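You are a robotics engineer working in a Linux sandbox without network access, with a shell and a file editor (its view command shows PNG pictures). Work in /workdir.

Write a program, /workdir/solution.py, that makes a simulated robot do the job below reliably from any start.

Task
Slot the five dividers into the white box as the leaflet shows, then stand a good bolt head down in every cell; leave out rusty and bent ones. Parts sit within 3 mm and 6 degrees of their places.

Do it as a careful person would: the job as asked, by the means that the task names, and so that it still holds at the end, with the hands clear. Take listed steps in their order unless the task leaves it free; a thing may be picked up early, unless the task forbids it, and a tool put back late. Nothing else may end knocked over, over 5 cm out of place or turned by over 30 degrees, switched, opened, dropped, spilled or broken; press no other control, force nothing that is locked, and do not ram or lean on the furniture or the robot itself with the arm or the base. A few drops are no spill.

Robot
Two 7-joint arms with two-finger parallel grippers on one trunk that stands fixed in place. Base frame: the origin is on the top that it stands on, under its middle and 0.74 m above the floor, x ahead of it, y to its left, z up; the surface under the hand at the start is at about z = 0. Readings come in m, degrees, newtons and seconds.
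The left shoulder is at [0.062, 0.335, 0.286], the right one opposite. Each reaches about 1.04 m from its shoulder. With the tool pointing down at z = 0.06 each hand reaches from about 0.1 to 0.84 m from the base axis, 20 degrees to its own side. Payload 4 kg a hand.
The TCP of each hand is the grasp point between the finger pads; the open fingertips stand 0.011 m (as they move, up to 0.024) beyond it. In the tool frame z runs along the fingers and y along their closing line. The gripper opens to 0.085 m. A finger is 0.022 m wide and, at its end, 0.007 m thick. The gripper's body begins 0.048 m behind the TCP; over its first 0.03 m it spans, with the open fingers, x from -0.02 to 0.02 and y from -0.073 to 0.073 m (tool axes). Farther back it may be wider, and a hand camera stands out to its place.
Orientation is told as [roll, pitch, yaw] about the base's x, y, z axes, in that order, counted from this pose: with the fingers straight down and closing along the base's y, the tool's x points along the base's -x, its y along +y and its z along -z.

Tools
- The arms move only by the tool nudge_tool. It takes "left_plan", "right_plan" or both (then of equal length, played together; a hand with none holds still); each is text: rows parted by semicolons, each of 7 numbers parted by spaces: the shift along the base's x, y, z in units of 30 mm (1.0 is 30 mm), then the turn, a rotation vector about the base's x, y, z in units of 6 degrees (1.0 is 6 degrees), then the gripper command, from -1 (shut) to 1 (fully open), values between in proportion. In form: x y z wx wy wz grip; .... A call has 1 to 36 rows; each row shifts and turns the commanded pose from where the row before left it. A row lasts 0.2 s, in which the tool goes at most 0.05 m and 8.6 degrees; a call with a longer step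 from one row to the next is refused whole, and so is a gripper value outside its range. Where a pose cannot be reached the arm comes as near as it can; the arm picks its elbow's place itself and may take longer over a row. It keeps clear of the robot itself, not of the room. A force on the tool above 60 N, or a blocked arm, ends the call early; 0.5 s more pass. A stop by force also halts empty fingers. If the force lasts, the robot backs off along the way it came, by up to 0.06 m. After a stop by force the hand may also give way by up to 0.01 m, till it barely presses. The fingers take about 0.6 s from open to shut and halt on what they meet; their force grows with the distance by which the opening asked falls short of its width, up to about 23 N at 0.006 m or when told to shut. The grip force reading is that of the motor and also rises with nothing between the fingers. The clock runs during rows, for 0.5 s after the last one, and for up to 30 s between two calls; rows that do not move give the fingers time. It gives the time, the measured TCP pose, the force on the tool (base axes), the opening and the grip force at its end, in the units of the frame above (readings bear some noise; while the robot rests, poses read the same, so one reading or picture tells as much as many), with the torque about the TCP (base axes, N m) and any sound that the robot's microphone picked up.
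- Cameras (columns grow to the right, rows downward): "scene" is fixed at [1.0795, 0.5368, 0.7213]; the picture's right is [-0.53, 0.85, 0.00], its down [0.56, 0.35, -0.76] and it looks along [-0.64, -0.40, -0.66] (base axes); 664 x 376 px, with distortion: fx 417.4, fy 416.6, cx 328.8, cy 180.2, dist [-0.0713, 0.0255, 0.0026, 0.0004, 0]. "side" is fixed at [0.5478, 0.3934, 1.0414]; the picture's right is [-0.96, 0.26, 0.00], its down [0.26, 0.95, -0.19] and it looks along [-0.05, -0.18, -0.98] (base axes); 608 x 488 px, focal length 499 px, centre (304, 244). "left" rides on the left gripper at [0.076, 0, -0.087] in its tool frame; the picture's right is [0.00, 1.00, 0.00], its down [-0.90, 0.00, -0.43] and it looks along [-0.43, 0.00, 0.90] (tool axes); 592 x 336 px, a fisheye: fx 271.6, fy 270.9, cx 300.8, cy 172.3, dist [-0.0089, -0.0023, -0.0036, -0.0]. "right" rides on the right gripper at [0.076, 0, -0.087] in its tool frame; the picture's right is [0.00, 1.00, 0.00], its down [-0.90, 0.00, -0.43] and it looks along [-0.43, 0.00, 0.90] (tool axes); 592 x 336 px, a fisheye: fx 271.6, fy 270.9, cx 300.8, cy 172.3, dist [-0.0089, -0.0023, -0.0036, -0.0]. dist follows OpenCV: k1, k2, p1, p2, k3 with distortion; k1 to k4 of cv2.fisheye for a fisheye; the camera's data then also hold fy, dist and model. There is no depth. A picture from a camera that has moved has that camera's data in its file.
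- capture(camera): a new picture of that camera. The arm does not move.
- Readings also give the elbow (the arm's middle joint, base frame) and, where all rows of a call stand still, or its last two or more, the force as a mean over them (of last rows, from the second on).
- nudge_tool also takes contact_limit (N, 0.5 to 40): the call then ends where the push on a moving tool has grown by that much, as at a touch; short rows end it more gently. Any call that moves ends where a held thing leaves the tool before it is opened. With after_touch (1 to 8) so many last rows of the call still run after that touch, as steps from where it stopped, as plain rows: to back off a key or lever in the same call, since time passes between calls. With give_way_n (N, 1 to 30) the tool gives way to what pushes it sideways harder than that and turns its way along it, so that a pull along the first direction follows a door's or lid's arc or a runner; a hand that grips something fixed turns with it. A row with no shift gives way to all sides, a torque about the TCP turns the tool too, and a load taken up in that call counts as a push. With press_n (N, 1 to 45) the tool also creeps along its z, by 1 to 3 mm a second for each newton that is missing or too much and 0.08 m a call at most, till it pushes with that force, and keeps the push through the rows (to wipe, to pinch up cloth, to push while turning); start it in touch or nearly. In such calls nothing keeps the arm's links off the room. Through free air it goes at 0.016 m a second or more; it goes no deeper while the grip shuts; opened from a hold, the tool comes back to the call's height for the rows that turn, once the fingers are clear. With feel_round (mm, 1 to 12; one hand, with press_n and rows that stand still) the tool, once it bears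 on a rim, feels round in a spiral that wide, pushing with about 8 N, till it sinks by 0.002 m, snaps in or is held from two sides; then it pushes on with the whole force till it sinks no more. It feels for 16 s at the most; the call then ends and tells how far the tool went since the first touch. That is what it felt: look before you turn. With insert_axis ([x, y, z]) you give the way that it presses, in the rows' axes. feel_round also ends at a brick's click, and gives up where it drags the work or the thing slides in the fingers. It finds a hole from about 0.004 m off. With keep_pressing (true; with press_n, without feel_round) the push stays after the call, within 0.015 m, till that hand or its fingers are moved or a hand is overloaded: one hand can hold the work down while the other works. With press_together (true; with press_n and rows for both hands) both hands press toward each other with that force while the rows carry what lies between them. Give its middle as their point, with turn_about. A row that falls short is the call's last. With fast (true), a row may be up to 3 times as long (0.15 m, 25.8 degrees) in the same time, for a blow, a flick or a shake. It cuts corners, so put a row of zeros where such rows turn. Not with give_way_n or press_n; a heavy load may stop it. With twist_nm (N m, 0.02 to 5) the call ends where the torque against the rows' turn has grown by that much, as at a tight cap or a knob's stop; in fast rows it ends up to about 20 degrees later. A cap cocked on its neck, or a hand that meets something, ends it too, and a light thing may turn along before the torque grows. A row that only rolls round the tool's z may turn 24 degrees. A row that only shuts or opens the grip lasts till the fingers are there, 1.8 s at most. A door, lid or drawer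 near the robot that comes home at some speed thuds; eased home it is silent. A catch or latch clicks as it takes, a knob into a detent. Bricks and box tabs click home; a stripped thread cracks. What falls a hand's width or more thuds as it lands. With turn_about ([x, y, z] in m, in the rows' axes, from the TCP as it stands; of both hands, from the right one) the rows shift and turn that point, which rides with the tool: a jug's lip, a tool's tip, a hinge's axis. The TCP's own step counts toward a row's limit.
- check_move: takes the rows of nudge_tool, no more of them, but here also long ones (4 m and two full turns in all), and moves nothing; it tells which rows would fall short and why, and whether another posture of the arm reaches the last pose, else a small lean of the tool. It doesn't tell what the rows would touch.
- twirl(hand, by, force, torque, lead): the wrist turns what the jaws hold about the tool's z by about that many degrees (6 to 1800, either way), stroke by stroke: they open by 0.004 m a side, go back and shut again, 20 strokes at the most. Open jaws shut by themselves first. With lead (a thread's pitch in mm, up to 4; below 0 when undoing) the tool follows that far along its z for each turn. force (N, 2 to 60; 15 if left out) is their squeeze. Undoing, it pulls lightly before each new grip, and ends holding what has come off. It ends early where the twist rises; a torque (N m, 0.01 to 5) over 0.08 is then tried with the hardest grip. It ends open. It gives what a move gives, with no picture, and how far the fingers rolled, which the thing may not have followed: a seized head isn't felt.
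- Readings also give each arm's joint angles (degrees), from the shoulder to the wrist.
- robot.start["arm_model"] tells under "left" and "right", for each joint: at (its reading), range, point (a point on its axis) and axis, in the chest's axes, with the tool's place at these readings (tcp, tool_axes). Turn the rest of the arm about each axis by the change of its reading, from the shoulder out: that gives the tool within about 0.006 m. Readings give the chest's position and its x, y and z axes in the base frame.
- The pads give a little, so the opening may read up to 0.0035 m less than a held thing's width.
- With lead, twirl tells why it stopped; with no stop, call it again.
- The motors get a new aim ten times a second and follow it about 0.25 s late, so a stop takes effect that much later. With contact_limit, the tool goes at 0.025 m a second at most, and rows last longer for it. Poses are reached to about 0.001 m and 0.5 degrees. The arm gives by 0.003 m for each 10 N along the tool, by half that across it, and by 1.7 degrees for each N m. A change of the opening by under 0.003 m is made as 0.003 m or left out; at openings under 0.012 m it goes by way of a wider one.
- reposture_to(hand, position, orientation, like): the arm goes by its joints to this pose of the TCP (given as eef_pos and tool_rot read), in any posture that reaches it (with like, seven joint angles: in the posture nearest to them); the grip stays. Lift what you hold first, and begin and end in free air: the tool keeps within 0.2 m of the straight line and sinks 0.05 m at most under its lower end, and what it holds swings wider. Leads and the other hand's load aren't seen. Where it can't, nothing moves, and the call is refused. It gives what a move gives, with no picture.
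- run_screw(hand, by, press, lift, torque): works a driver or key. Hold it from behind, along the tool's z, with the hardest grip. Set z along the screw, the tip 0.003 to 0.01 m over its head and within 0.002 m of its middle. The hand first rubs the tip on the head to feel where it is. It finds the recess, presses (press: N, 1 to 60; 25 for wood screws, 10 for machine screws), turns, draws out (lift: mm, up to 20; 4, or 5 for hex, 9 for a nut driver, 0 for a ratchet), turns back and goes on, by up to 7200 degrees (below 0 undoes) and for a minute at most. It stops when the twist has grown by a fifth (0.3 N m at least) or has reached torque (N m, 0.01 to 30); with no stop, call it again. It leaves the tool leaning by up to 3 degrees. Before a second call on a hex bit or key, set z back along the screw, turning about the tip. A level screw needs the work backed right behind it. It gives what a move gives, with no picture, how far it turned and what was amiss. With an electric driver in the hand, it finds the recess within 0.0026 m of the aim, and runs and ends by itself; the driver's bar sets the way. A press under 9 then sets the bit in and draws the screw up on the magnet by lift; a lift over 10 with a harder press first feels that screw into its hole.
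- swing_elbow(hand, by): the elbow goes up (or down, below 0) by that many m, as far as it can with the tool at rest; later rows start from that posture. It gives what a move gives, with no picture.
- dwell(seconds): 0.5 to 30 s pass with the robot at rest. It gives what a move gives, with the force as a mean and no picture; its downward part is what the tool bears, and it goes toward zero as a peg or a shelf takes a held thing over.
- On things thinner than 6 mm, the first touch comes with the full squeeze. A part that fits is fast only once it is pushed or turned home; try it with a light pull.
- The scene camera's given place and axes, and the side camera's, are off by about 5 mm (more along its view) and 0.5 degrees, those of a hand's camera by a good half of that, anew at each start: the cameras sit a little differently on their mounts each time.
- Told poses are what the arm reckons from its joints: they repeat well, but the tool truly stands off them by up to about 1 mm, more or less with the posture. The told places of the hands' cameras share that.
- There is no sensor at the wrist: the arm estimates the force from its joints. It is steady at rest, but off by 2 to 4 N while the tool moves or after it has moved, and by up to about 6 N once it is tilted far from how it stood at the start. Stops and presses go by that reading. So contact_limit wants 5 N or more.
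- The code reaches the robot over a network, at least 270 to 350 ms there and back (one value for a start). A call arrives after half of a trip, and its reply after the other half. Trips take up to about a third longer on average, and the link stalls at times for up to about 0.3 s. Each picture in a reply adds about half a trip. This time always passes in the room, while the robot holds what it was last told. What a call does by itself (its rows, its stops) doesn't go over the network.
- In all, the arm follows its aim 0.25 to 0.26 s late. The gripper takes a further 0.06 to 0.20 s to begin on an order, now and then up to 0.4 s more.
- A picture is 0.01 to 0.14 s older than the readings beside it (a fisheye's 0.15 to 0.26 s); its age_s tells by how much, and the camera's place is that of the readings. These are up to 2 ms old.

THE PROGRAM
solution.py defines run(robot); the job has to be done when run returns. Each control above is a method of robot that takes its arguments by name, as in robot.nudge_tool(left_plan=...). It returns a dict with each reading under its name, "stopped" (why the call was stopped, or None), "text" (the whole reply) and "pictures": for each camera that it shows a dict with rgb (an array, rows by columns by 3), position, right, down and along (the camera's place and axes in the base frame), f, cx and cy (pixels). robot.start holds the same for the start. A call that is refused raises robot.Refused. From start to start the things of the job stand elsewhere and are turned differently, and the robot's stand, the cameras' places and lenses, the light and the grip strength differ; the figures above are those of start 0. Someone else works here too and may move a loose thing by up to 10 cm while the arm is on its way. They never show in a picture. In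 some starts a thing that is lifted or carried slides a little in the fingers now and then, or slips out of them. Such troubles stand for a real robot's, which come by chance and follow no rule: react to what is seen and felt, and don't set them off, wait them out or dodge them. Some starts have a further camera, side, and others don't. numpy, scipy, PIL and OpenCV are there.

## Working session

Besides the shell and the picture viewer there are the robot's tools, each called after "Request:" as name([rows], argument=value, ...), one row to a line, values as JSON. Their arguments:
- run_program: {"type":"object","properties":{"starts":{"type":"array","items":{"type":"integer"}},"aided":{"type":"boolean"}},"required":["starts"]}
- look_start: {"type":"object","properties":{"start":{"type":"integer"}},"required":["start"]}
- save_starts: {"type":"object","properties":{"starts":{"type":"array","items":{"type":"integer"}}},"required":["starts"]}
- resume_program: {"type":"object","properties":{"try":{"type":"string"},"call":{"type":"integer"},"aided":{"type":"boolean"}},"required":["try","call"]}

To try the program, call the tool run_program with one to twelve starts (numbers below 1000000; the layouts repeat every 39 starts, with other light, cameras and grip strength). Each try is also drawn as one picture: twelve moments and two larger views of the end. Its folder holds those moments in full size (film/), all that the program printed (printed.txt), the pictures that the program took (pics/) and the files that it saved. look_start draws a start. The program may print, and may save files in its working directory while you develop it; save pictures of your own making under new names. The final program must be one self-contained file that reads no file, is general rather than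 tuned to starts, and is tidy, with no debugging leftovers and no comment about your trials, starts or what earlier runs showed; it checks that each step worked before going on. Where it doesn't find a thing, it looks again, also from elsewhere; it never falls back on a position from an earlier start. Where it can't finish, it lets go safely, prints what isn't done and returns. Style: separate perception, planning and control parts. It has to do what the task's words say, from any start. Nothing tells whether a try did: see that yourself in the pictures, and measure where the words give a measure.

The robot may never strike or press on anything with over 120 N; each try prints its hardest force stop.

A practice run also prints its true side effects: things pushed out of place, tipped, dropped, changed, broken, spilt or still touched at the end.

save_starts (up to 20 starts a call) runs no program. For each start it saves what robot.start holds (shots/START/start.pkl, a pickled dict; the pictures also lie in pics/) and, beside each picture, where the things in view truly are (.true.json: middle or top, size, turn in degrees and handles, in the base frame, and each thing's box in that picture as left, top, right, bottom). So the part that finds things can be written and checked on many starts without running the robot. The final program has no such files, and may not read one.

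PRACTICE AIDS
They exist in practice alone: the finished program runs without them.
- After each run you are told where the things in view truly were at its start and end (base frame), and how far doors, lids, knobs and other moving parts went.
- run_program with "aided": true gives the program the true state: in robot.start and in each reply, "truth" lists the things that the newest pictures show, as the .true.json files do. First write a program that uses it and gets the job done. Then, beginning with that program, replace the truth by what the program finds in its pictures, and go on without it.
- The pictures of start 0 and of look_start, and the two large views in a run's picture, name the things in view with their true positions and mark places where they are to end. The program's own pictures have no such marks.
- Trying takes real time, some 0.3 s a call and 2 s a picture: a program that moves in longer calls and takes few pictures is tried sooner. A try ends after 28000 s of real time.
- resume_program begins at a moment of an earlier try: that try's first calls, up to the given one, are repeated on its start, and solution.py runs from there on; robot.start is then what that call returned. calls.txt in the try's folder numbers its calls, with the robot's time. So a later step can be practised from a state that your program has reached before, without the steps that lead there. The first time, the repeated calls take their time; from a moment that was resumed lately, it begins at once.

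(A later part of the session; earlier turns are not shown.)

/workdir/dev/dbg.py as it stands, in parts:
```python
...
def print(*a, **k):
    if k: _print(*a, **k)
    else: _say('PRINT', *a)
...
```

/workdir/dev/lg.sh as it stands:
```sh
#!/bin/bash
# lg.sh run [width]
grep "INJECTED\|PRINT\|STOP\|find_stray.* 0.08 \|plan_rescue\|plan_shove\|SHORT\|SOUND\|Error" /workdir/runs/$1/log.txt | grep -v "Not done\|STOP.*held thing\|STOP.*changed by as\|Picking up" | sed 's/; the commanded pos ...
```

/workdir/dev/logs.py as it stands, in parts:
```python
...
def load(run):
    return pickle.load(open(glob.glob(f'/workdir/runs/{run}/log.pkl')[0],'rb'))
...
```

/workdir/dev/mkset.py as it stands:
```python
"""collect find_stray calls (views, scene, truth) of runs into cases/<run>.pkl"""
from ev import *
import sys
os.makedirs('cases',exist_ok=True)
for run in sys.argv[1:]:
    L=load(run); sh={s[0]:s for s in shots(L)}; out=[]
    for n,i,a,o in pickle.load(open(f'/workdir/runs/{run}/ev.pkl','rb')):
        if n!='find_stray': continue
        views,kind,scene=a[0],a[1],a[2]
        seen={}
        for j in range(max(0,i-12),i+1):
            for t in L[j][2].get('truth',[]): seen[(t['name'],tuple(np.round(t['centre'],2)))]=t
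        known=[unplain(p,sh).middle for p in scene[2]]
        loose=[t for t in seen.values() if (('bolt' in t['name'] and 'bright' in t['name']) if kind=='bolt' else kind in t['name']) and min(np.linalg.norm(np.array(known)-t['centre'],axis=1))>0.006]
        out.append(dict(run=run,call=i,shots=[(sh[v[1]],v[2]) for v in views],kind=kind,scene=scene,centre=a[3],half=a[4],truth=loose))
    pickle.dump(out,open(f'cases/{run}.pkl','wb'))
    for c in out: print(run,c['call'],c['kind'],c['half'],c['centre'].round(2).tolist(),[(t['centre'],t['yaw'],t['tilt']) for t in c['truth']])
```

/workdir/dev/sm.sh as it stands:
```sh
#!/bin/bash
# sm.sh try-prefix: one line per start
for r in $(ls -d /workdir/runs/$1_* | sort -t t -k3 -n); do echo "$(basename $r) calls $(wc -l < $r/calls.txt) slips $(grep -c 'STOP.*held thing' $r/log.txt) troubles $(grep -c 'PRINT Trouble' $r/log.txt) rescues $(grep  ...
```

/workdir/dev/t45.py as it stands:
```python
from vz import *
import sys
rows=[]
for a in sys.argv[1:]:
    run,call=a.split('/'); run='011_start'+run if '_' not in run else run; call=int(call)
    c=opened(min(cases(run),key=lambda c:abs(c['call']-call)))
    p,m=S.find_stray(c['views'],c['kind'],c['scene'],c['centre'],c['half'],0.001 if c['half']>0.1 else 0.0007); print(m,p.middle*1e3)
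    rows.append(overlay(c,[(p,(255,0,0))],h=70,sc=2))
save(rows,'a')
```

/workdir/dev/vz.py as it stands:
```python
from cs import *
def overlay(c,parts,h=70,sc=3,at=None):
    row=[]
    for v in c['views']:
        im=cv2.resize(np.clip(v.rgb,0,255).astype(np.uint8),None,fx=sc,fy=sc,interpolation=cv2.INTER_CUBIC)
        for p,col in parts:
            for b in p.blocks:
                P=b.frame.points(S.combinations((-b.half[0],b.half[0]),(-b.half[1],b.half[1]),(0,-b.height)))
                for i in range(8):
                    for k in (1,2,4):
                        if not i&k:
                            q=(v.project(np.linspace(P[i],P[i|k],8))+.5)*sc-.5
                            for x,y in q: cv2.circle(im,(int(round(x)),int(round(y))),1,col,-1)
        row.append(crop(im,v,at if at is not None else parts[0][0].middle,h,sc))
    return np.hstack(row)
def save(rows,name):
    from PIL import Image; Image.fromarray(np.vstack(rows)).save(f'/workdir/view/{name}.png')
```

Request:
run_program(starts=[39,40,41,42,43,44,45,46,47,48,49,50])

```text
start 39: the program ran to its end; ended at 640 s after 345 calls; force stops 0; side effects: none; picture: runs/018_start39/film.png
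truly, at the start (base frame, m): short divider middle [0.758, 0.243, 0.036], turned 179.0 degrees; short divider middle [0.758, 0.207, 0.036], turned 179.0 degrees; short divider middle [0.757, 0.171, 0.036], turned 179.0 degrees; long divider middle [0.757, 0.135, 0.036], turned 179.0 degrees; long divider middle [0.756, 0.099, 0.036], turned 179.0 degrees; bright long bolt middle [0.372, 0.22, 0.046], turned 169.0 degrees; bright long bolt middle [0.28, 0.22, 0.046], turned 162.0 degrees; bright long bolt middle [0.234, 0.22, 0.046], turned 170.0 degrees; bright long bolt middle [0.188, 0.22, 0.046], turned -168.0 degrees; bright long bolt middle [0.372, 0.17, 0.046], turned 167.0 degrees; bright long bolt middle [0.326, 0.17, 0.046], turned -170.0 degrees; bright long bolt middle [0.28, 0.17, 0.046], turned 169.0 degrees; bright long bolt middle [0.188, 0.17, 0.046], turned -179.0 degrees; bright long bolt middle [0.372, 0.12, 0.046], turned -161.0 degrees; bright long bolt middle [0.326, 0.12, 0.046], turned 155.0 degrees; bright long bolt middle [0.234, 0.12, 0.046], turned 161.0 degrees
truly, at the end (base frame, m): short divider middle [0.558, 0.17, 0.038], turned 90.0 degrees; short divider middle [0.525, 0.169, 0.038], turned 90.0 degrees; short divider middle [0.492, 0.17, 0.038], turned 90.0 degrees; long divider middle [0.525, 0.186, 0.038], turned 180.0 degrees; long divider middle [0.525, 0.153, 0.038], turned 180.0 degrees; bright long bolt middle [0.575, 0.203, 0.048], turned 180.0 degrees; bright long bolt middle [0.575, 0.171, 0.048], turned 180.0 degrees; bright long bolt middle [0.476, 0.17, 0.048], turned -180.0 degrees; bright long bolt middle [0.508, 0.136, 0.048], turned 180.0 degrees; bright long bolt middle [0.508, 0.204, 0.048], turned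 180.0 degrees; bright long bolt middle [0.542, 0.17, 0.048], turned 180.0 degrees; bright long bolt middle [0.476, 0.204, 0.048], turned 180.0 degrees; bright long bolt middle [0.476, 0.135, 0.048], turned 179.0 degrees; bright long bolt middle [0.509, 0.17, 0.048], turned 179.0 degrees; bright long bolt middle [0.542, 0.137, 0.048], turned 180.0 degrees; bright long bolt middle [0.574, 0.137, 0.048], turned 179.0 degrees

start 40: the program ran to its end; ended at 557 s after 295 calls; force stops 0; side effects: none; picture: runs/018_start40/film.png
truly, at the start (base frame, m): short divider middle [0.59, -0.181, 0.036], turned 102.0 degrees; short divider middle [0.554, -0.189, 0.036], turned 102.0 degrees; short divider middle [0.519, -0.196, 0.036], turned 102.0 degrees; long divider middle [0.484, -0.203, 0.036], turned 102.0 degrees; long divider middle [0.449, -0.21, 0.036], turned 102.0 degrees; bright long bolt middle [0.57, 0.178, 0.046], turned 79.0 degrees; bright long bolt middle [0.57, 0.27, 0.046], turned 72.0 degrees; bright long bolt middle [0.57, 0.316, 0.046], turned 80.0 degrees; bright long bolt middle [0.57, 0.362, 0.046], turned 102.0 degrees; bright long bolt middle [0.52, 0.178, 0.046], turned 77.0 degrees; bright long bolt middle [0.52, 0.224, 0.046], turned 100.0 degrees; bright long bolt middle [0.52, 0.27, 0.046], turned 79.0 degrees; bright long bolt middle [0.52, 0.362, 0.046], turned 91.0 degrees; bright long bolt middle [0.47, 0.178, 0.046], turned 109.0 degrees; bright long bolt middle [0.47, 0.224, 0.046], turned 65.0 degrees; bright long bolt middle [0.47, 0.316, 0.046], turned 71.0 degrees
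truly, at the end (base frame, m): short divider middle [0.519, -0.008, 0.038], turned 0.0 degrees; short divider middle [0.519, 0.024, 0.038], turned 0.0 degrees; short divider middle [0.519, 0.057, 0.038], turned 0.0 degrees; long divider middle [0.536, 0.024, 0.038], turned 90.0 degrees; long divider middle [0.503, 0.024, 0.038], turned 90.0 degrees; bright long bolt middle [0.487, 0.041, 0.048], turned 90.0 degrees; bright long bolt middle [0.519, 0.042, 0.048], turned 90.0 degrees; bright long bolt middle [0.519, 0.074, 0.048], turned 89.0 degrees; bright long bolt middle [0.552, 0.074, 0.048], turned 90.0 degrees; bright long bolt middle [0.486, 0.008, 0.048], turned 89.0 degrees; bright long bolt middle [0.519, 0.008, 0.048], turned 90.0 degrees; bright long bolt middle [0.552, -0.025, 0.048], turned 90.0 degrees; bright long bolt middle [0.553, 0.041, 0.048], turned 90.0 degrees; bright long bolt middle [0.486, -0.025, 0.048], turned 90.0 degrees; bright long bolt middle [0.519, -0.025, 0.048], turned 89.0 degrees; bright long bolt middle [0.486, 0.073, 0.048], turned 89.0 degrees

start 41: the program ran to its end; ended at 571 s after 298 calls; force stops 0; side effects: none; picture: runs/018_start41/film.png
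truly, at the start (base frame, m): short divider middle [0.739, 0.237, 0.036], turned -178.0 degrees; short divider middle [0.741, 0.201, 0.036], turned -178.0 degrees; short divider middle [0.742, 0.165, 0.036], turned -178.0 degrees; long divider middle [0.743, 0.129, 0.036], turned -178.0 degrees; long divider middle [0.744, 0.093, 0.036], turned -178.0 degrees; bright long bolt middle [0.372, 0.22, 0.046], turned 169.0 degrees; bright long bolt middle [0.28, 0.22, 0.046], turned 162.0 degrees; bright long bolt middle [0.234, 0.22, 0.046], turned 170.0 degrees; bright long bolt middle [0.188, 0.22, 0.046], turned -168.0 degrees; bright long bolt middle [0.372, 0.17, 0.046], turned 167.0 degrees; bright long bolt middle [0.326, 0.17, 0.046], turned -170.0 degrees; bright long bolt middle [0.28, 0.17, 0.046], turned 169.0 degrees; bright long bolt middle [0.188, 0.17, 0.046], turned -179.0 degrees; bright long bolt middle [0.372, 0.12, 0.046], turned -161.0 degrees; bright long bolt middle [0.326, 0.12, 0.046], turned 155.0 degrees; bright long bolt middle [0.234, 0.12, 0.046], turned 161.0 degrees
truly, at the end (base frame, m): short divider middle [0.559, 0.171, 0.038], turned 90.0 degrees; short divider middle [0.525, 0.171, 0.038], turned 90.0 degrees; short divider middle [0.492, 0.171, 0.038], turned 90.0 degrees; long divider middle [0.525, 0.187, 0.038], turned 180.0 degrees; long divider middle [0.525, 0.154, 0.038], turned -180.0 degrees; bright long bolt middle [0.574, 0.204, 0.048], turned -180.0 degrees; bright long bolt middle [0.574, 0.171, 0.048], turned 179.0 degrees; bright long bolt middle [0.476, 0.137, 0.048], turned 180.0 degrees; bright long bolt middle [0.509, 0.137, 0.048], turned 180.0 degrees; bright long bolt middle [0.509, 0.204, 0.048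], turned -179.0 degrees; bright long bolt middle [0.541, 0.17, 0.048], turned 180.0 degrees; bright long bolt middle [0.476, 0.204, 0.048], turned -179.0 degrees; bright long bolt middle [0.476, 0.169, 0.048], turned 179.0 degrees; bright long bolt middle [0.51, 0.171, 0.048], turned 179.0 degrees; bright long bolt middle [0.542, 0.138, 0.048], turned -180.0 degrees; bright long bolt middle [0.575, 0.138, 0.048], turned -180.0 degrees

start 42: the program ran to its end; ended at 3932 s after 1484 calls; force stops 0; side effects: none; picture: runs/018_start42/film.png
truly, at the start (base frame, m): short divider middle [0.715, 0.243, 0.036], turned -172.0 degrees; short divider middle [0.72, 0.208, 0.036], turned -172.0 degrees; short divider middle [0.725, 0.172, 0.036], turned -172.0 degrees; long divider middle [0.73, 0.136, 0.036], turned -172.0 degrees; long divider middle [0.735, 0.101, 0.036], turned -172.0 degrees; bright long bolt middle [0.372, 0.22, 0.046], turned 169.0 degrees; bright long bolt middle [0.28, 0.22, 0.046], turned 162.0 degrees; bright long bolt middle [0.234, 0.22, 0.046], turned 170.0 degrees; bright long bolt middle [0.188, 0.22, 0.046], turned -168.0 degrees; bright long bolt middle [0.372, 0.17, 0.046], turned 167.0 degrees; bright long bolt middle [0.326, 0.17, 0.046], turned -170.0 degrees; bright long bolt middle [0.28, 0.17, 0.046], turned 169.0 degrees; bright long bolt middle [0.188, 0.17, 0.046], turned -179.0 degrees; bright long bolt middle [0.372, 0.12, 0.046], turned -161.0 degrees; bright long bolt middle [0.326, 0.12, 0.046], turned 155.0 degrees; bright long bolt middle [0.234, 0.12, 0.046], turned 161.0 degrees
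truly, at the end (base frame, m): short divider middle [0.558, 0.171, 0.038], turned 90.0 degrees; short divider middle [0.525, 0.171, 0.038], turned 90.0 degrees; short divider middle [0.492, 0.171, 0.038], turned 90.0 degrees; long divider middle [0.525, 0.187, 0.038], turned 180.0 degrees; long divider middle [0.525, 0.154, 0.038], turned 180.0 degrees; bright long bolt middle [0.575, 0.204, 0.048], turned 180.0 degrees; bright long bolt middle [0.476, 0.17, 0.048], turned 180.0 degrees; bright long bolt middle [0.475, 0.203, 0.048], turned -180.0 degrees; bright long bolt middle [0.542, 0.137, 0.048], turned 179.0 degrees; bright long bolt middle [0.542, 0.204, 0.048], turned -180.0 degrees; bright long bolt middle [0.508, 0.204, 0.048], turned -178.0 degrees; bright long bolt middle [0.475, 0.136, 0.048], turned 180.0 degrees; bright long bolt middle [0.508, 0.137, 0.048], turned 180.0 degrees; bright long bolt middle [0.575, 0.139, 0.048], turned 180.0 degrees; bright long bolt middle [0.542, 0.171, 0.048], turned 179.0 degrees; bright long bolt middle [0.575, 0.171, 0.048], turned 180.0 degrees
solution.py:1318: RuntimeWarning: invalid value encountered in arccos
  lean, slope = np.arccos(min(-axes[2, 2], 1)), abs(axes[2, 1])

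start 43: the program ran to its end; ended at 826 s after 421 calls; force stops 0; side effects: none; picture: runs/018_start43/film.png
truly, at the start (base frame, m): short divider middle [0.758, 0.242, 0.036], turned 177.0 degrees; short divider middle [0.756, 0.206, 0.036], turned 177.0 degrees; short divider middle [0.754, 0.17, 0.036], turned 177.0 degrees; long divider middle [0.752, 0.134, 0.036], turned 177.0 degrees; long divider middle [0.75, 0.098, 0.036], turned 177.0 degrees; bright long bolt middle [0.372, 0.22, 0.046], turned 169.0 degrees; bright long bolt middle [0.28, 0.22, 0.046], turned 162.0 degrees; bright long bolt middle [0.234, 0.22, 0.046], turned 170.0 degrees; bright long bolt middle [0.188, 0.22, 0.046], turned -168.0 degrees; bright long bolt middle [0.372, 0.17, 0.046], turned 167.0 degrees; bright long bolt middle [0.326, 0.17, 0.046], turned -170.0 degrees; bright long bolt middle [0.28, 0.17, 0.046], turned 169.0 degrees; bright long bolt middle [0.188, 0.17, 0.046], turned -179.0 degrees; bright long bolt middle [0.372, 0.12, 0.046], turned -161.0 degrees; bright long bolt middle [0.326, 0.12, 0.046], turned 155.0 degrees; bright long bolt middle [0.234, 0.12, 0.046], turned 161.0 degrees
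truly, at the end (base frame, m): short divider middle [0.559, 0.169, 0.038], turned 90.0 degrees; short divider middle [0.526, 0.169, 0.038], turned 90.0 degrees; short divider middle [0.493, 0.169, 0.038], turned 90.0 degrees; long divider middle [0.526, 0.186, 0.038], turned 180.0 degrees; long divider middle [0.526, 0.153, 0.038], turned 180.0 degrees; bright long bolt middle [0.575, 0.203, 0.048], turned 180.0 degrees; bright long bolt middle [0.575, 0.171, 0.048], turned 180.0 degrees; bright long bolt middle [0.509, 0.136, 0.048], turned -179.0 degrees; bright long bolt middle [0.542, 0.136, 0.048], turned 180.0 degrees; bright long bolt middle [0.51, 0.203, 0.048], turned 179.0 degrees; bright long bolt middle [0.542, 0.169, 0.048], turned 180.0 degrees; bright long bolt middle [0.476, 0.203, 0.048], turned 180.0 degrees; bright long bolt middle [0.509, 0.168, 0.048], turned 180.0 degrees; bright long bolt middle [0.477, 0.135, 0.048], turned -1.0 degrees; bright long bolt middle [0.477, 0.169, 0.048], turned 180.0 degrees; bright long bolt middle [0.575, 0.137, 0.048], turned 180.0 degrees

start 44: the program ran to its end; ended at 545 s after 292 calls; force stops 0; side effects: none; picture: runs/018_start44/film.png
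truly, at the start (base frame, m): short divider middle [0.724, 0.24, 0.036], turned 179.0 degrees; short divider middle [0.724, 0.204, 0.036], turned 179.0 degrees; short divider middle [0.723, 0.168, 0.036], turned 179.0 degrees; long divider middle [0.722, 0.132, 0.036], turned 179.0 degrees; long divider middle [0.721, 0.096, 0.036], turned 179.0 degrees; bright long bolt middle [0.372, 0.22, 0.046], turned 169.0 degrees; bright long bolt middle [0.28, 0.22, 0.046], turned 162.0 degrees; bright long bolt middle [0.234, 0.22, 0.046], turned 170.0 degrees; bright long bolt middle [0.188, 0.22, 0.046], turned -168.0 degrees; bright long bolt middle [0.372, 0.17, 0.046], turned 167.0 degrees; bright long bolt middle [0.326, 0.17, 0.046], turned -170.0 degrees; bright long bolt middle [0.28, 0.17, 0.046], turned 169.0 degrees; bright long bolt middle [0.188, 0.17, 0.046], turned -179.0 degrees; bright long bolt middle [0.372, 0.12, 0.046], turned -161.0 degrees; bright long bolt middle [0.326, 0.12, 0.046], turned 155.0 degrees; bright long bolt middle [0.234, 0.12, 0.046], turned 161.0 degrees
truly, at the end (base frame, m): short divider middle [0.559, 0.171, 0.038], turned 90.0 degrees; short divider middle [0.526, 0.17, 0.038], turned 90.0 degrees; short divider middle [0.493, 0.171, 0.038], turned 90.0 degrees; long divider middle [0.526, 0.187, 0.038], turned 180.0 degrees; long divider middle [0.526, 0.154, 0.038], turned 180.0 degrees; bright long bolt middle [0.575, 0.203, 0.048], turned -180.0 degrees; bright long bolt middle [0.575, 0.17, 0.048], turned 179.0 degrees; bright long bolt middle [0.476, 0.17, 0.048], turned 180.0 degrees; bright long bolt middle [0.509, 0.138, 0.048], turned 180.0 degrees; bright long bolt middle [0.509, 0.204, 0.048], turned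 179.0 degrees; bright long bolt middle [0.541, 0.171, 0.048], turned 180.0 degrees; bright long bolt middle [0.476, 0.204, 0.048], turned -180.0 degrees; bright long bolt middle [0.476, 0.137, 0.048], turned 180.0 degrees; bright long bolt middle [0.51, 0.171, 0.048], turned -180.0 degrees; bright long bolt middle [0.543, 0.138, 0.048], turned -180.0 degrees; bright long bolt middle [0.575, 0.138, 0.048], turned 180.0 degrees

start 45: the program ran to its end; ended at 691 s after 366 calls; force stops 0; side effects: none; picture: runs/018_start45/film.png
truly, at the start (base frame, m): short divider middle [0.745, 0.223, 0.036], turned -177.0 degrees; short divider middle [0.748, 0.187, 0.036], turned -177.0 degrees; short divider middle [0.75, 0.151, 0.036], turned -177.0 degrees; long divider middle [0.752, 0.115, 0.036], turned -177.0 degrees; long divider middle [0.754, 0.079, 0.036], turned -177.0 degrees; bright long bolt middle [0.372, 0.22, 0.046], turned 169.0 degrees; bright long bolt middle [0.28, 0.22, 0.046], turned 162.0 degrees; bright long bolt middle [0.234, 0.22, 0.046], turned 170.0 degrees; bright long bolt middle [0.188, 0.22, 0.046], turned -168.0 degrees; bright long bolt middle [0.372, 0.17, 0.046], turned 167.0 degrees; bright long bolt middle [0.326, 0.17, 0.046], turned -170.0 degrees; bright long bolt middle [0.28, 0.17, 0.046], turned 169.0 degrees; bright long bolt middle [0.188, 0.17, 0.046], turned -179.0 degrees; bright long bolt middle [0.372, 0.12, 0.046], turned -161.0 degrees; bright long bolt middle [0.326, 0.12, 0.046], turned 155.0 degrees; bright long bolt middle [0.234, 0.12, 0.046], turned 161.0 degrees
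truly, at the end (base frame, m): short divider middle [0.559, 0.171, 0.038], turned 90.0 degrees; short divider middle [0.526, 0.17, 0.038], turned 90.0 degrees; short divider middle [0.493, 0.171, 0.038], turned 90.0 degrees; long divider middle [0.526, 0.187, 0.038], turned 180.0 degrees; long divider middle [0.526, 0.154, 0.038], turned 180.0 degrees; bright long bolt middle [0.575, 0.203, 0.048], turned -180.0 degrees; bright long bolt middle [0.574, 0.171, 0.048], turned 180.0 degrees; bright long bolt middle [0.478, 0.169, 0.048], turned -179.0 degrees; bright long bolt middle [0.51, 0.137, 0.048], turned 180.0 degrees; bright long bolt middle [0.509, 0.204, 0.048], turned 180.0 degrees; bright long bolt middle [0.542, 0.17, 0.048], turned -180.0 degrees; bright long bolt middle [0.476, 0.204, 0.048], turned 179.0 degrees; bright long bolt middle [0.476, 0.137, 0.048], turned 180.0 degrees; bright long bolt middle [0.509, 0.171, 0.048], turned -180.0 degrees; bright long bolt middle [0.542, 0.137, 0.048], turned -180.0 degrees; bright long bolt middle [0.576, 0.138, 0.048], turned 179.0 degrees

start 46: the program ran to its end; ended at 623 s after 349 calls; force stops 0; side effects: none; picture: runs/018_start46/film.png
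truly, at the start (base frame, m): short divider middle [0.595, -0.219, 0.036], turned 72.0 degrees; short divider middle [0.561, -0.208, 0.036], turned 72.0 degrees; short divider middle [0.527, -0.197, 0.036], turned 72.0 degrees; long divider middle [0.493, -0.185, 0.036], turned 72.0 degrees; long divider middle [0.459, -0.174, 0.036], turned 72.0 degrees; bright long bolt middle [0.57, 0.178, 0.046], turned 79.0 degrees; bright long bolt middle [0.57, 0.27, 0.046], turned 72.0 degrees; bright long bolt middle [0.57, 0.316, 0.046], turned 80.0 degrees; bright long bolt middle [0.57, 0.362, 0.046], turned 102.0 degrees; bright long bolt middle [0.52, 0.178, 0.046], turned 77.0 degrees; bright long bolt middle [0.52, 0.224, 0.046], turned 100.0 degrees; bright long bolt middle [0.52, 0.27, 0.046], turned 79.0 degrees; bright long bolt middle [0.52, 0.362, 0.046], turned 91.0 degrees; bright long bolt middle [0.47, 0.178, 0.046], turned 109.0 degrees; bright long bolt middle [0.47, 0.224, 0.046], turned 65.0 degrees; bright long bolt middle [0.47, 0.316, 0.046], turned 71.0 degrees
truly, at the end (base frame, m): short divider middle [0.519, -0.008, 0.038], turned 0.0 degrees; short divider middle [0.519, 0.025, 0.038], turned 0.0 degrees; short divider middle [0.519, 0.057, 0.038], turned 0.0 degrees; long divider middle [0.536, 0.025, 0.038], turned 90.0 degrees; long divider middle [0.503, 0.025, 0.038], turned 90.0 degrees; bright long bolt middle [0.486, 0.041, 0.048], turned 91.0 degrees; bright long bolt middle [0.519, 0.041, 0.048], turned 90.0 degrees; bright long bolt middle [0.52, 0.074, 0.048], turned 90.0 degrees; bright long bolt middle [0.553, 0.074, 0.048], turned 90.0 degrees; bright long bolt middle [0.487, 0.008, 0.048], turned 90.0 degrees; bright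 long bolt middle [0.518, 0.009, 0.048], turned 90.0 degrees; bright long bolt middle [0.553, -0.025, 0.048], turned 90.0 degrees; bright long bolt middle [0.553, 0.041, 0.048], turned 90.0 degrees; bright long bolt middle [0.486, -0.024, 0.048], turned 90.0 degrees; bright long bolt middle [0.52, -0.025, 0.048], turned 91.0 degrees; bright long bolt middle [0.488, 0.074, 0.048], turned 90.0 degrees

start 47: the program ran to its end; ended at 1038 s after 502 calls; force stops 0; side effects: none; picture: runs/018_start47/film.png
truly, at the start (base frame, m): short divider middle [0.749, 0.229, 0.036], turned -177.0 degrees; short divider middle [0.751, 0.193, 0.036], turned -177.0 degrees; short divider middle [0.752, 0.157, 0.036], turned -177.0 degrees; long divider middle [0.754, 0.121, 0.036], turned -177.0 degrees; long divider middle [0.756, 0.085, 0.036], turned -177.0 degrees; bright long bolt middle [0.372, 0.22, 0.046], turned 169.0 degrees; bright long bolt middle [0.28, 0.22, 0.046], turned 162.0 degrees; bright long bolt middle [0.234, 0.22, 0.046], turned 170.0 degrees; bright long bolt middle [0.188, 0.22, 0.046], turned -168.0 degrees; bright long bolt middle [0.372, 0.17, 0.046], turned 167.0 degrees; bright long bolt middle [0.326, 0.17, 0.046], turned -170.0 degrees; bright long bolt middle [0.28, 0.17, 0.046], turned 169.0 degrees; bright long bolt middle [0.188, 0.17, 0.046], turned -179.0 degrees; bright long bolt middle [0.372, 0.12, 0.046], turned -161.0 degrees; bright long bolt middle [0.326, 0.12, 0.046], turned 155.0 degrees; bright long bolt middle [0.234, 0.12, 0.046], turned 161.0 degrees
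truly, at the end (base frame, m): short divider middle [0.558, 0.171, 0.038], turned 90.0 degrees; short divider middle [0.525, 0.17, 0.038], turned 90.0 degrees; short divider middle [0.492, 0.171, 0.038], turned 90.0 degrees; long divider middle [0.525, 0.187, 0.038], turned 180.0 degrees; long divider middle [0.525, 0.154, 0.038], turned 180.0 degrees; bright long bolt middle [0.476, 0.138, 0.048], turned -179.0 degrees; bright long bolt middle [0.542, 0.204, 0.048], turned 180.0 degrees; bright long bolt middle [0.475, 0.171, 0.048], turned 180.0 degrees; bright long bolt middle [0.542, 0.137, 0.048], turned -180.0 degrees; bright long bolt middle [0.575, 0.171, 0.048], turned -180.0 degrees; bright long bolt middle [0.542, 0.171, 0.048], turned 179.0 degrees; bright long bolt middle [0.574, 0.139, 0.048], turned -180.0 degrees; bright long bolt middle [0.508, 0.137, 0.048], turned 180.0 degrees; bright long bolt middle [0.477, 0.204, 0.048], turned 179.0 degrees; bright long bolt middle [0.508, 0.172, 0.048], turned 180.0 degrees; bright long bolt middle [0.508, 0.203, 0.048], turned -180.0 degrees

start 48: the program ran to its end; ended at 566 s after 299 calls; force stops 0; side effects: none; picture: runs/018_start48/film.png
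truly, at the start (base frame, m): short divider middle [0.73, 0.242, 0.036], turned 180.0 degrees; short divider middle [0.73, 0.206, 0.036], turned 180.0 degrees; short divider middle [0.73, 0.17, 0.036], turned 180.0 degrees; long divider middle [0.73, 0.134, 0.036], turned 180.0 degrees; long divider middle [0.73, 0.098, 0.036], turned 180.0 degrees; bright long bolt middle [0.372, 0.22, 0.046], turned 169.0 degrees; bright long bolt middle [0.28, 0.22, 0.046], turned 162.0 degrees; bright long bolt middle [0.234, 0.22, 0.046], turned 170.0 degrees; bright long bolt middle [0.188, 0.22, 0.046], turned -168.0 degrees; bright long bolt middle [0.372, 0.17, 0.046], turned 167.0 degrees; bright long bolt middle [0.326, 0.17, 0.046], turned -170.0 degrees; bright long bolt middle [0.28, 0.17, 0.046], turned 169.0 degrees; bright long bolt middle [0.188, 0.17, 0.046], turned -179.0 degrees; bright long bolt middle [0.372, 0.12, 0.046], turned -161.0 degrees; bright long bolt middle [0.326, 0.12, 0.046], turned 155.0 degrees; bright long bolt middle [0.234, 0.12, 0.046], turned 161.0 degrees
truly, at the end (base frame, m): short divider middle [0.557, 0.171, 0.038], turned 90.0 degrees; short divider middle [0.525, 0.171, 0.038], turned 90.0 degrees; short divider middle [0.492, 0.171, 0.038], turned 90.0 degrees; long divider middle [0.524, 0.187, 0.038], turned -180.0 degrees; long divider middle [0.524, 0.154, 0.038], turned 180.0 degrees; bright long bolt middle [0.574, 0.204, 0.048], turned -180.0 degrees; bright long bolt middle [0.573, 0.171, 0.048], turned 180.0 degrees; bright long bolt middle [0.476, 0.17, 0.048], turned 180.0 degrees; bright long bolt middle [0.508, 0.136, 0.048], turned -179.0 degrees; bright long bolt middle [0.508, 0.204, 0.048], turned 179.0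 degrees; bright long bolt middle [0.541, 0.171, 0.048], turned -179.0 degrees; bright long bolt middle [0.476, 0.203, 0.048], turned 180.0 degrees; bright long bolt middle [0.475, 0.138, 0.048], turned -180.0 degrees; bright long bolt middle [0.508, 0.171, 0.048], turned -179.0 degrees; bright long bolt middle [0.542, 0.138, 0.048], turned -180.0 degrees; bright long bolt middle [0.574, 0.138, 0.048], turned 180.0 degrees

start 49: the program ran to its end; ended at 1306 s after 592 calls; force stops 0; side effects: none; picture: runs/018_start49/film.png
truly, at the start (base frame, m): short divider middle [0.35, -0.193, 0.036], turned 48.0 degrees; short divider middle [0.324, -0.169, 0.036], turned 48.0 degrees; short divider middle [0.297, -0.144, 0.036], turned 48.0 degrees; long divider middle [0.271, -0.12, 0.036], turned 48.0 degrees; long divider middle [0.244, -0.096, 0.036], turned 48.0 degrees; bright long bolt middle [0.6, 0.076, 0.046], turned 34.0 degrees; bright long bolt middle [0.665, 0.141, 0.046], turned 27.0 degrees; bright long bolt middle [0.697, 0.174, 0.046], turned 35.0 degrees; bright long bolt middle [0.73, 0.206, 0.046], turned 57.0 degrees; bright long bolt middle [0.564, 0.112, 0.046], turned 32.0 degrees; bright long bolt middle [0.597, 0.144, 0.046], turned 55.0 degrees; bright long bolt middle [0.629, 0.177, 0.046], turned 34.0 degrees; bright long bolt middle [0.694, 0.242, 0.046], turned 46.0 degrees; bright long bolt middle [0.529, 0.147, 0.046], turned 64.0 degrees; bright long bolt middle [0.561, 0.179, 0.046], turned 20.0 degrees; bright long bolt middle [0.627, 0.245, 0.046], turned 26.0 degrees
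truly, at the end (base frame, m): short divider middle [0.433, -0.021, 0.038], turned 135.0 degrees; short divider middle [0.456, 0.003, 0.038], turned 135.0 degrees; short divider middle [0.48, 0.026, 0.038], turned 135.0 degrees; long divider middle [0.468, -0.009, 0.038], turned -135.0 degrees; long divider middle [0.444, 0.014, 0.038], turned -135.0 degrees; bright long bolt middle [0.421, 0.014, 0.048], turned 45.0 degrees; bright long bolt middle [0.468, 0.014, 0.048], turned 45.0 degrees; bright long bolt middle [0.467, 0.061, 0.048], turned 44.0 degrees; bright long bolt middle [0.397, -0.009, 0.048], turned -135.0 degrees; bright long bolt middle [0.444, -0.056, 0.048], turned 45.0 degrees; bright long bolt middle [0.467, -0.031, 0.048], turned 45.0 degrees; bright long bolt middle [0.444, 0.038, 0.048], turned 45.0 degrees; bright long bolt middle [0.515, 0.014, 0.048], turned 45.0 degrees; bright long bolt middle [0.421, -0.031, 0.048], turned 45.0 degrees; bright long bolt middle [0.444, -0.008, 0.048], turned 45.0 degrees; bright long bolt middle [0.49, -0.008, 0.048], turned 44.0 degrees

start 50: the program ran to its end; ended at 1721 s after 713 calls; force stops 0; side effects: none; picture: runs/018_start50/film.png
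truly, at the start (base frame, m): short divider middle [0.615, -0.051, 0.036], turned 139.0 degrees; short divider middle [0.591, -0.078, 0.036], turned 139.0 degrees; short divider middle [0.568, -0.106, 0.036], turned 139.0 degrees; long divider middle [0.545, -0.133, 0.036], turned 139.0 degrees; long divider middle [0.521, -0.16, 0.036], turned 139.0 degrees; bright long bolt middle [0.348, 0.175, 0.046], turned 124.0 degrees; bright long bolt middle [0.283, 0.24, 0.046], turned 117.0 degrees; bright long bolt middle [0.25, 0.273, 0.046], turned 125.0 degrees; bright long bolt middle [0.218, 0.305, 0.046], turned 147.0 degrees; bright long bolt middle [0.313, 0.14, 0.046], turned 122.0 degrees; bright long bolt middle [0.28, 0.173, 0.046], turned 145.0 degrees; bright long bolt middle [0.247, 0.205, 0.046], turned 124.0 degrees; bright long bolt middle [0.182, 0.27, 0.046], turned 136.0 degrees; bright long bolt middle [0.277, 0.105, 0.046], turned 154.0 degrees; bright long bolt middle [0.245, 0.137, 0.046], turned 110.0 degrees; bright long bolt middle [0.18, 0.202, 0.046], turned 116.0 degrees
truly, at the end (base frame, m): short divider middle [0.421, 0.031, 0.038], turned -135.0 degrees; short divider middle [0.398, 0.055, 0.038], turned -135.0 degrees; short divider middle [0.444, 0.009, 0.038], turned -135.0 degrees; long divider middle [0.432, 0.043, 0.038], turned 135.0 degrees; long divider middle [0.409, 0.02, 0.038], turned 135.0 degrees; bright long bolt middle [0.478, 0.019, 0.048], turned 135.0 degrees; bright long bolt middle [0.408, 0.089, 0.048], turned 136.0 degrees; bright long bolt middle [0.385, 0.02, 0.048], turned 135.0 degrees; bright long bolt middle [0.432, 0.02, 0.048], turned 135.0 degrees; bright long bolt middle [0.456, 0.043, 0.048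], turned 135.0 degrees; bright long bolt middle [0.432, 0.066, 0.048], turned 135.0 degrees; bright long bolt middle [0.41, 0.044, 0.048], turned 135.0 degrees; bright long bolt middle [0.362, 0.044, 0.048], turned 136.0 degrees; bright long bolt middle [0.456, -0.003, 0.048], turned -45.0 degrees; bright long bolt middle [0.386, 0.067, 0.048], turned -45.0 degrees; bright long bolt middle [0.41, -0.003, 0.048], turned -45.0 degrees
```

```bash
cd /workdir; dev/sm.sh 018; dev/lg.sh 018_start42 170 | grep -v SHORT | head -80
```

```text
018_start39 calls 345 slips 1 troubles 1 rescues 0 shoves 0 done
018_start40 calls 295 slips 0 troubles 0 rescues 0 shoves 0 done
018_start41 calls 298 slips 0 troubles 0 rescues 0 shoves 0 done
018_start42 calls 1484 slips 1 troubles 18 rescues 19 shoves 13 done
018_start43 calls 421 slips 1 troubles 2 rescues 2 shoves 0 done
018_start44 calls 292 slips 0 troubles 0 rescues 0 shoves 0 done
018_start45 calls 366 slips 2 troubles 2 rescues 0 shoves 0 done
018_start46 calls 349 slips 2 troubles 2 rescues 0 shoves 0 done
018_start47 calls 502 slips 1 troubles 2 rescues 3 shoves 1 done
018_start48 calls 299 slips 0 troubles 0 rescues 0 shoves 0 done
018_start49 calls 592 slips 2 troubles 3 rescues 3 shoves 0 done
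018_start50 calls 713 slips 5 troubles 7 rescues 5 shoves 1 done
[71] Trouble: stopped in row 4 (left hand): the held thing left the tool
[127] find_stray short 0.08 merit 0.64 [705. 188. 38.] tilt 53 
[136] find_stray short 0.08 merit 0.12 [699. 255. 44.] tilt 144 
[145] find_stray short 0.08 merit 0.29 [424. 45. 24.] tilt 29 
[145] plan_rescue left [ 668.31 194.12 53.22 -37.14 -8.22 -345.51] 0.048 grasp [[627, 206, 181, -45, -11, -35.0], [632, 152, 193, 46, 7, -32.0]]
[163] Trouble: the fingers did not close on the part
[216] find_stray short 0.08 merit 0.38 [708. 195. 26.] tilt 91 
[216] plan_rescue None
[216] plan_shove [[765, 216, 53, 0, 20, -169.0], [730, 209, 53, 0, 20, -169.0]]
[219] Trouble: no hand got to a fallen part, so it was pushed along
[272] find_stray short 0.08 merit 0.4 [705. 192. 25.] tilt 91 
[272] plan_rescue None
[272] plan_shove [[772, 200, 46, 0, 20, -261.0], [738, 195, 46, 0, 20, -261.0]]
[276] Trouble: no hand got to a fallen part, so it was pushed along
[330] find_stray short 0.08 merit 0.49 [666. 189. 20.] tilt 89 
[330] plan_rescue right [ 657.88 187.69 34.25 0.67 28.27 -171.73] 0.048 grasp [[646, 158, 181, 45, 14, -14.0], [621, 205, 197, -46, -7, -367.0]]
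[348] Trouble: the fingers did not close on the part
[403] find_stray short 0.08 merit 0.54 [640. 271. 8.] tilt 109 
[412] find_stray short 0.08 merit 0.29 [330. 44. 20.] tilt 31 
[412] plan_rescue None
[412] plan_shove [[572, 263, 25, 0, 0, -260.0], [638, 275, 25, 0, 0, -260.0]]
[416] Trouble: no hand got to a fallen part, so it was pushed along
[468] find_stray short 0.08 merit 0.53 [685. 292. 2.] tilt 90 
[477] find_stray short 0.08 merit 0.4 [538. 319. 2.] tilt 90 
[477] plan_rescue None
[477] plan_shove [[752, 310, 25, 0, 0, -169.0], [717, 303, 25, 0, 0, -169.0]]
[480] Trouble: no hand got to a fallen part, so it was pushed along
[533] find_stray short 0.08 merit 0.52 [657. 286. 2.] tilt 90 
[542] find_stray short 0.08 merit 0.26 [327. 31. 26.] tilt 2 
[542] plan_rescue left [ 624.76 278.93 20.75 0. 0. -168.13] 0.048 grasp [[591, 190, 190, -44, -11, -346.0], [541, 139, 187, 45, 0, 25.0]]
[622] find_stray short 0.08 merit 0.39 [537. 319. 4.] tilt 82 
[622] plan_rescue None
[622] plan_shove [[472, 340, 31, 0, 0, -288.0], [505, 329, 31, 0, 0, -288.0]]
[626] Trouble: no hand got to a fallen part, so it was pushed along
[679] find_stray short 0.08 merit 0.24 [325. 46. 19.] tilt 146 
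[679] plan_rescue None
[679] plan_shove [[257, 42, 28, 0, 0, -360.0], [324, 42, 28, 0, 0, -360.0]]
[683] Trouble: no hand got to a fallen part, so it was pushed along
[737] find_stray short 0.08 merit 0.32 [327. 45. 21.] tilt 32 
[737] plan_rescue None
[737] plan_shove [[259, 41, 28, 0, 0, -359.0], [294, 41, 28, 0, 0, -359.0]]
[741] Trouble: no hand got to a fallen part, so it was pushed along
[794] find_stray short 0.08 merit 0.27 [323. 27. 25.] tilt 11 
[794] plan_rescue right [ 361.34 20.25 60.9 -11.02 0.62 -180.01] 0.003 grasp [[566, 125, 199, -0, -10, -270.0], [566, 202, 208, -0, -10, -90.0]]
[803] Trouble: the fingers did not close on the part
[857] find_stray short 0.08 merit 0.39 [537. 319. 2.] tilt 90 
[857] plan_rescue None
[857] plan_shove [[470, 336, 32, 0, 20, -111.0], [502, 323, 32, 0, 20, -111.0]]
[860] Trouble: no hand got to a fallen part, so it was pushed along
[913] find_stray short 0.08 merit 0.22 [295. 46. 21.] tilt 32 
[913] plan_rescue None
[913] plan_shove [[227, 45, 31, 0, 0, -270.0], [294, 45, 31, 0, 0, -270.0]]
[917] Trouble: no hand got to a fallen part, so it was pushed along
[969] find_stray short 0.08 merit 0.3 [332. 46. 21.] tilt 32 
[969] plan_rescue None
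[969] plan_shove [[263, 42, 28, 0, 0, -360.0], [298, 42, 28, 0, 0, -360.0]]
[973] Trouble: no hand got to a fallen part, so it was pushed along
[1026] find_stray short 0.08 merit 0.25 [-12. 226. 31.] tilt 31 
[1026] plan_rescue left [ -22.24 212.74 59.5 27.06 -15.24 -370.12] 0.003 grasp None
[1032] Trouble: the fingers did not close on the part
[1089] find_stray short 0.08 merit 0.22 [350. 25. 23.] tilt 12 
[1089] plan_rescue None
[1089] plan_shove [[345, 1, 37, 0, 0, -90.0], [345, 36, 37, 0, 0, -90.0]]
[1092] Trouble: no hand got to a fallen part, so it was pushed along
[1144] find_stray short 0.08 merit 0.4 [537. 319. 2.] tilt 90 
[1144] plan_rescue None
[1144] plan_shove [[469, 335, 25, 0, 0, -291.0], [502, 322, 25, 0, 0, -291.0]]
[1148] Trouble: no hand got to a fallen part, so it was pushed along
[1201] find_stray short 0.08 merit 0.25 [322. 46. 20.] tilt 147 
[1201] plan_rescue None
[1201] plan_shove [[254, 40, 31, 0, 0, -360.0], [321, 40, 31, 0, 0, -360.0]]
[1205] Trouble: no hand got to a fallen part, so it was pushed along
[1259] find_stray short 0.08 merit 0.48 [557. 311. 2.] tilt 90 
[1259] plan_rescue left [ 587.12 300.06 20.75 0. 0. -200.53] 0.048 grasp [[679, 194, 174, 42, -17, -162.0], [656, 148, 192, -45, 0, -180.0]]
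[1484] All fives and twelve bolts are in place.
```

```bash
cd /workdir/dev; python mkset.py 018_start42 018_start43 018_start47 018_start49 018_start50 > /dev/null; sed -i 's/c=opened(min(cases(run),key=lambda c:abs(c\[.call.\]-call)))/c=opened(min(cases(run),key=lambda c:abs(c["call"]-call)+c["half"]))/' t45.py; python t45.py 018_start42/127 018_start42/145 018_start42/737 018_start42/1026;  grep -n "^\[\(14[6-9]\|15[0-9]\|16[0-4]\|33[1-9]\|34[0-8]\)\]" ../runs/018_start42/log.txt | grep -v SHORT | cut -c1-150
```

```text
0.637104907177727 [705.5 188.2  38.2]
0.28848850609887555 [423.8  44.6  24.4]
0.3191970387151143 [327.3  45.4  20.8]
0.2463222430921454 [-12.  226.2  31.1]
63:[155]   calibrate_camera [ 4.56  0.    0.29 -0.08  0.21 -0.08] [1. 1.] [0.96 0.97 0.92]
64:[155]   accept box True [0.5244, 0.1691, 0.001] [1. 1.] [448 431]
65:[161]   feel [-0.29 -0.68 -0.38 -0.04  0.28 -0.18] [-1.2, -1.2, 0.0] 0.0605
66:[163] PRINT Trouble: the fingers did not close on the part
109:[335]   feel [-0.82  0.19 -0.05 -0.03  0.17 -0.32] [1.5, -1.3, 0.6] 0.0605
110:[336]   pinch right 0.0508 [1.4, 0.2, 2.0] [-0.72 -0.31 -1.85  0.27 -0.13 -0.12]
111:[343]   feel [-0.23  0.53  0.57  0.18  0.17  0.22] [-0.9, -1.6, 0.2] 0.0346
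112:[348] PRINT Trouble: the fingers did not close on the part
```

View /workdir/view/a.png

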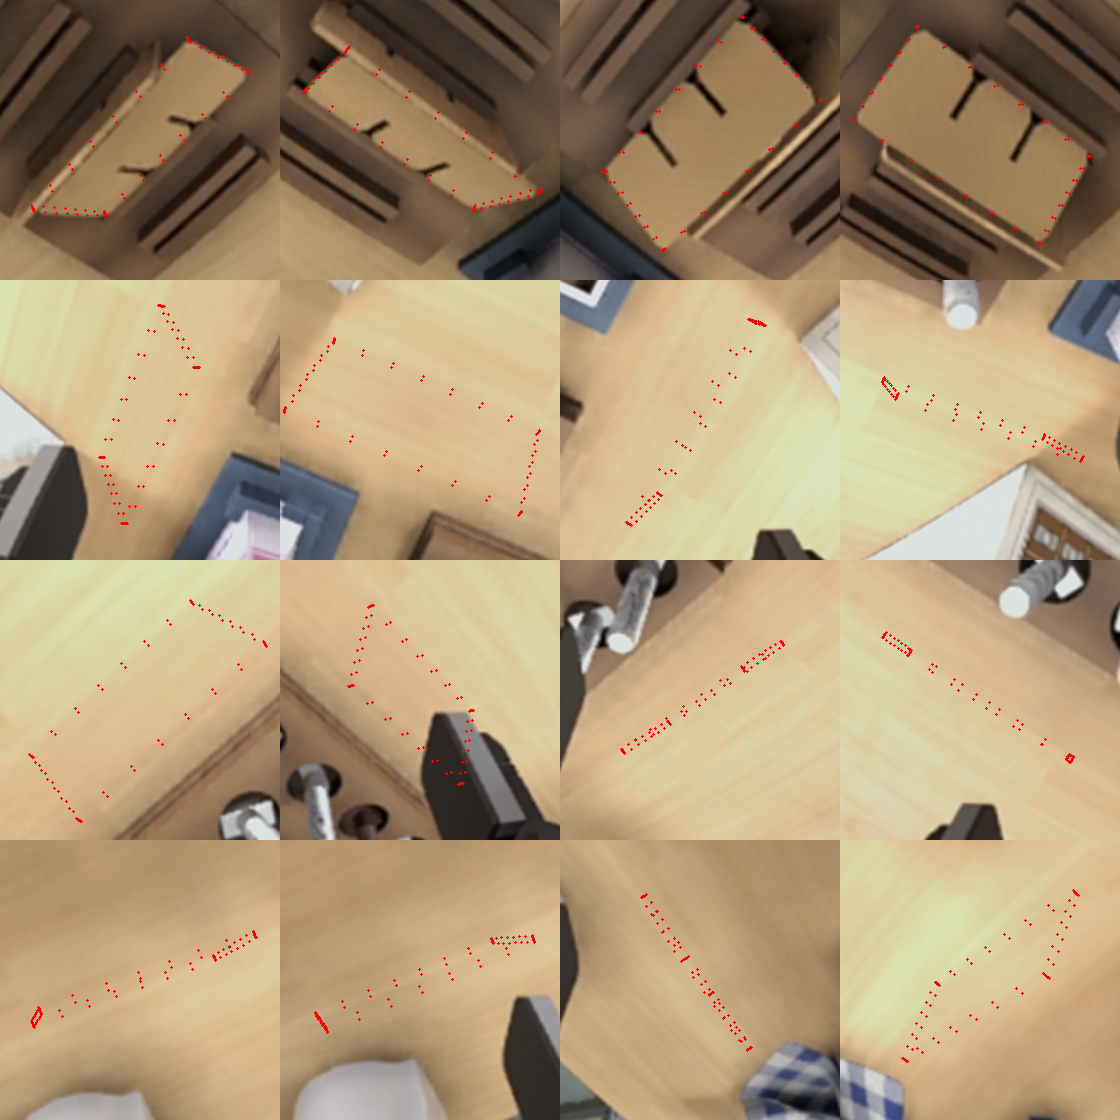

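```bash
cd /workdir/dev; python t45.py 018_start42/216 018_start42/272 018_start42/330 018_start42/403; python - <<'E'
from logs import *
L=load('018_start42')
for i in list(range(160,166))+list(range(334,352)):
    n,k,o=L[i]; 
    print(i,n,list(k)[:1],*[(h[0],(np.array(o[h+'_eef_pos'])*1e3).round().astype(int).tolist(),o[h+'_grip_width']) for h in('left','right')],str(o.get('stopped'))[:60])
E
```

```text
0.38091074137500686 [707.5 194.9  26.1]
0.3990956783871573 [704.5 191.8  25.4]
0.4896196740080697 [665.5 188.6  19.9]
0.5356297456046422 [640.3 271.3   8.3]
160 nudge_tool ['left_plan'] ('l', [662, 208, 74], 0.0605) ('r', [384, -394, 380], 0.0853) None
161 nudge_tool ['left_plan'] ('l', [669, 195, 54], 0.0605) ('r', [384, -394, 380], 0.0853) None
162 nudge_tool ['left_plan'] ('l', [670, 190, 66], 0.0284) ('r', [384, -394, 380], 0.0853) None
163 nudge_tool ['left_plan'] ('l', [670, 190, 66], 0.0605) ('r', [384, -394, 380], 0.0853) None
164 nudge_tool ['left_plan'] ('l', [642, 250, 133], 0.0605) ('r', [384, -394, 380], 0.0853) None
165 nudge_tool ['left_plan'] ('l', [398, 388, 380], 0.0605) ('r', [384, -394, 380], 0.0853) None
334 nudge_tool ['right_plan'] ('l', [383, 395, 380], 0.0853) ('r', [646, 186, 56], 0.0605) None
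335 nudge_tool ['right_plan'] ('l', [383, 394, 380], 0.0853) ('r', [659, 188, 34], 0.0605) None
336 nudge_tool ['right_plan'] ('l', [383, 394, 380], 0.0853) ('r', [659, 188, 36], 0.0508) None
337 nudge_tool ['right_plan'] ('l', [383, 395, 380], 0.0853) ('r', [658, 188, 185], 0.0508) None
338 nudge_tool ['right_plan'] ('l', [383, 395, 380], 0.0853) ('r', [646, 158, 182], 0.0) None
339 nudge_tool ['right_plan'] ('l', [383, 395, 380], 0.0853) ('r', [646, 158, 181], 0.0) None
340 nudge_tool ['left_plan'] ('l', [620, 258, 248], 0.0346) ('r', [646, 158, 181], 0.0) None
341 nudge_tool ['left_plan'] ('l', [621, 221, 214], 0.0346) ('r', [646, 158, 181], 0.0) None
342 nudge_tool ['left_plan'] ('l', [621, 223, 214], 0.0346) ('r', [646, 158, 181], 0.0) None
343 nudge_tool ['left_plan'] ('l', [621, 204, 196], 0.0346) ('r', [646, 158, 181], 0.0) None
344 nudge_tool ['left_plan'] ('l', [621, 204, 196], 0.0) ('r', [646, 158, 181], 0.0) None
345 nudge_tool ['left_plan'] ('l', [621, 204, 196], 0.0338) ('r', [646, 158, 181], 0.0) None
346 nudge_tool ['left_plan'] ('l', [620, 277, 266], 0.0338) ('r', [646, 158, 181], 0.0) None
347 nudge_tool ['left_plan'] ('l', [395, 390, 381], 0.0338) ('r', [646, 158, 181], 0.0) None
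348 nudge_tool ['left_plan'] ('l', [384, 395, 380], 0.0338) ('r', [646, 158, 181], 0.0) None
349 nudge_tool ['right_plan'] ('l', [384, 395, 380], 0.0338) ('r', [645, 85, 250], 0.0) None
350 nudge_tool ['right_plan'] ('l', [384, 395, 380], 0.0338) ('r', [385, -395, 380], 0.0) None
351 nudge_tool ['right_plan'] ('l', [384, 395, 380], 0.0338) ('r', [385, -395, 380], 0.0) None
```

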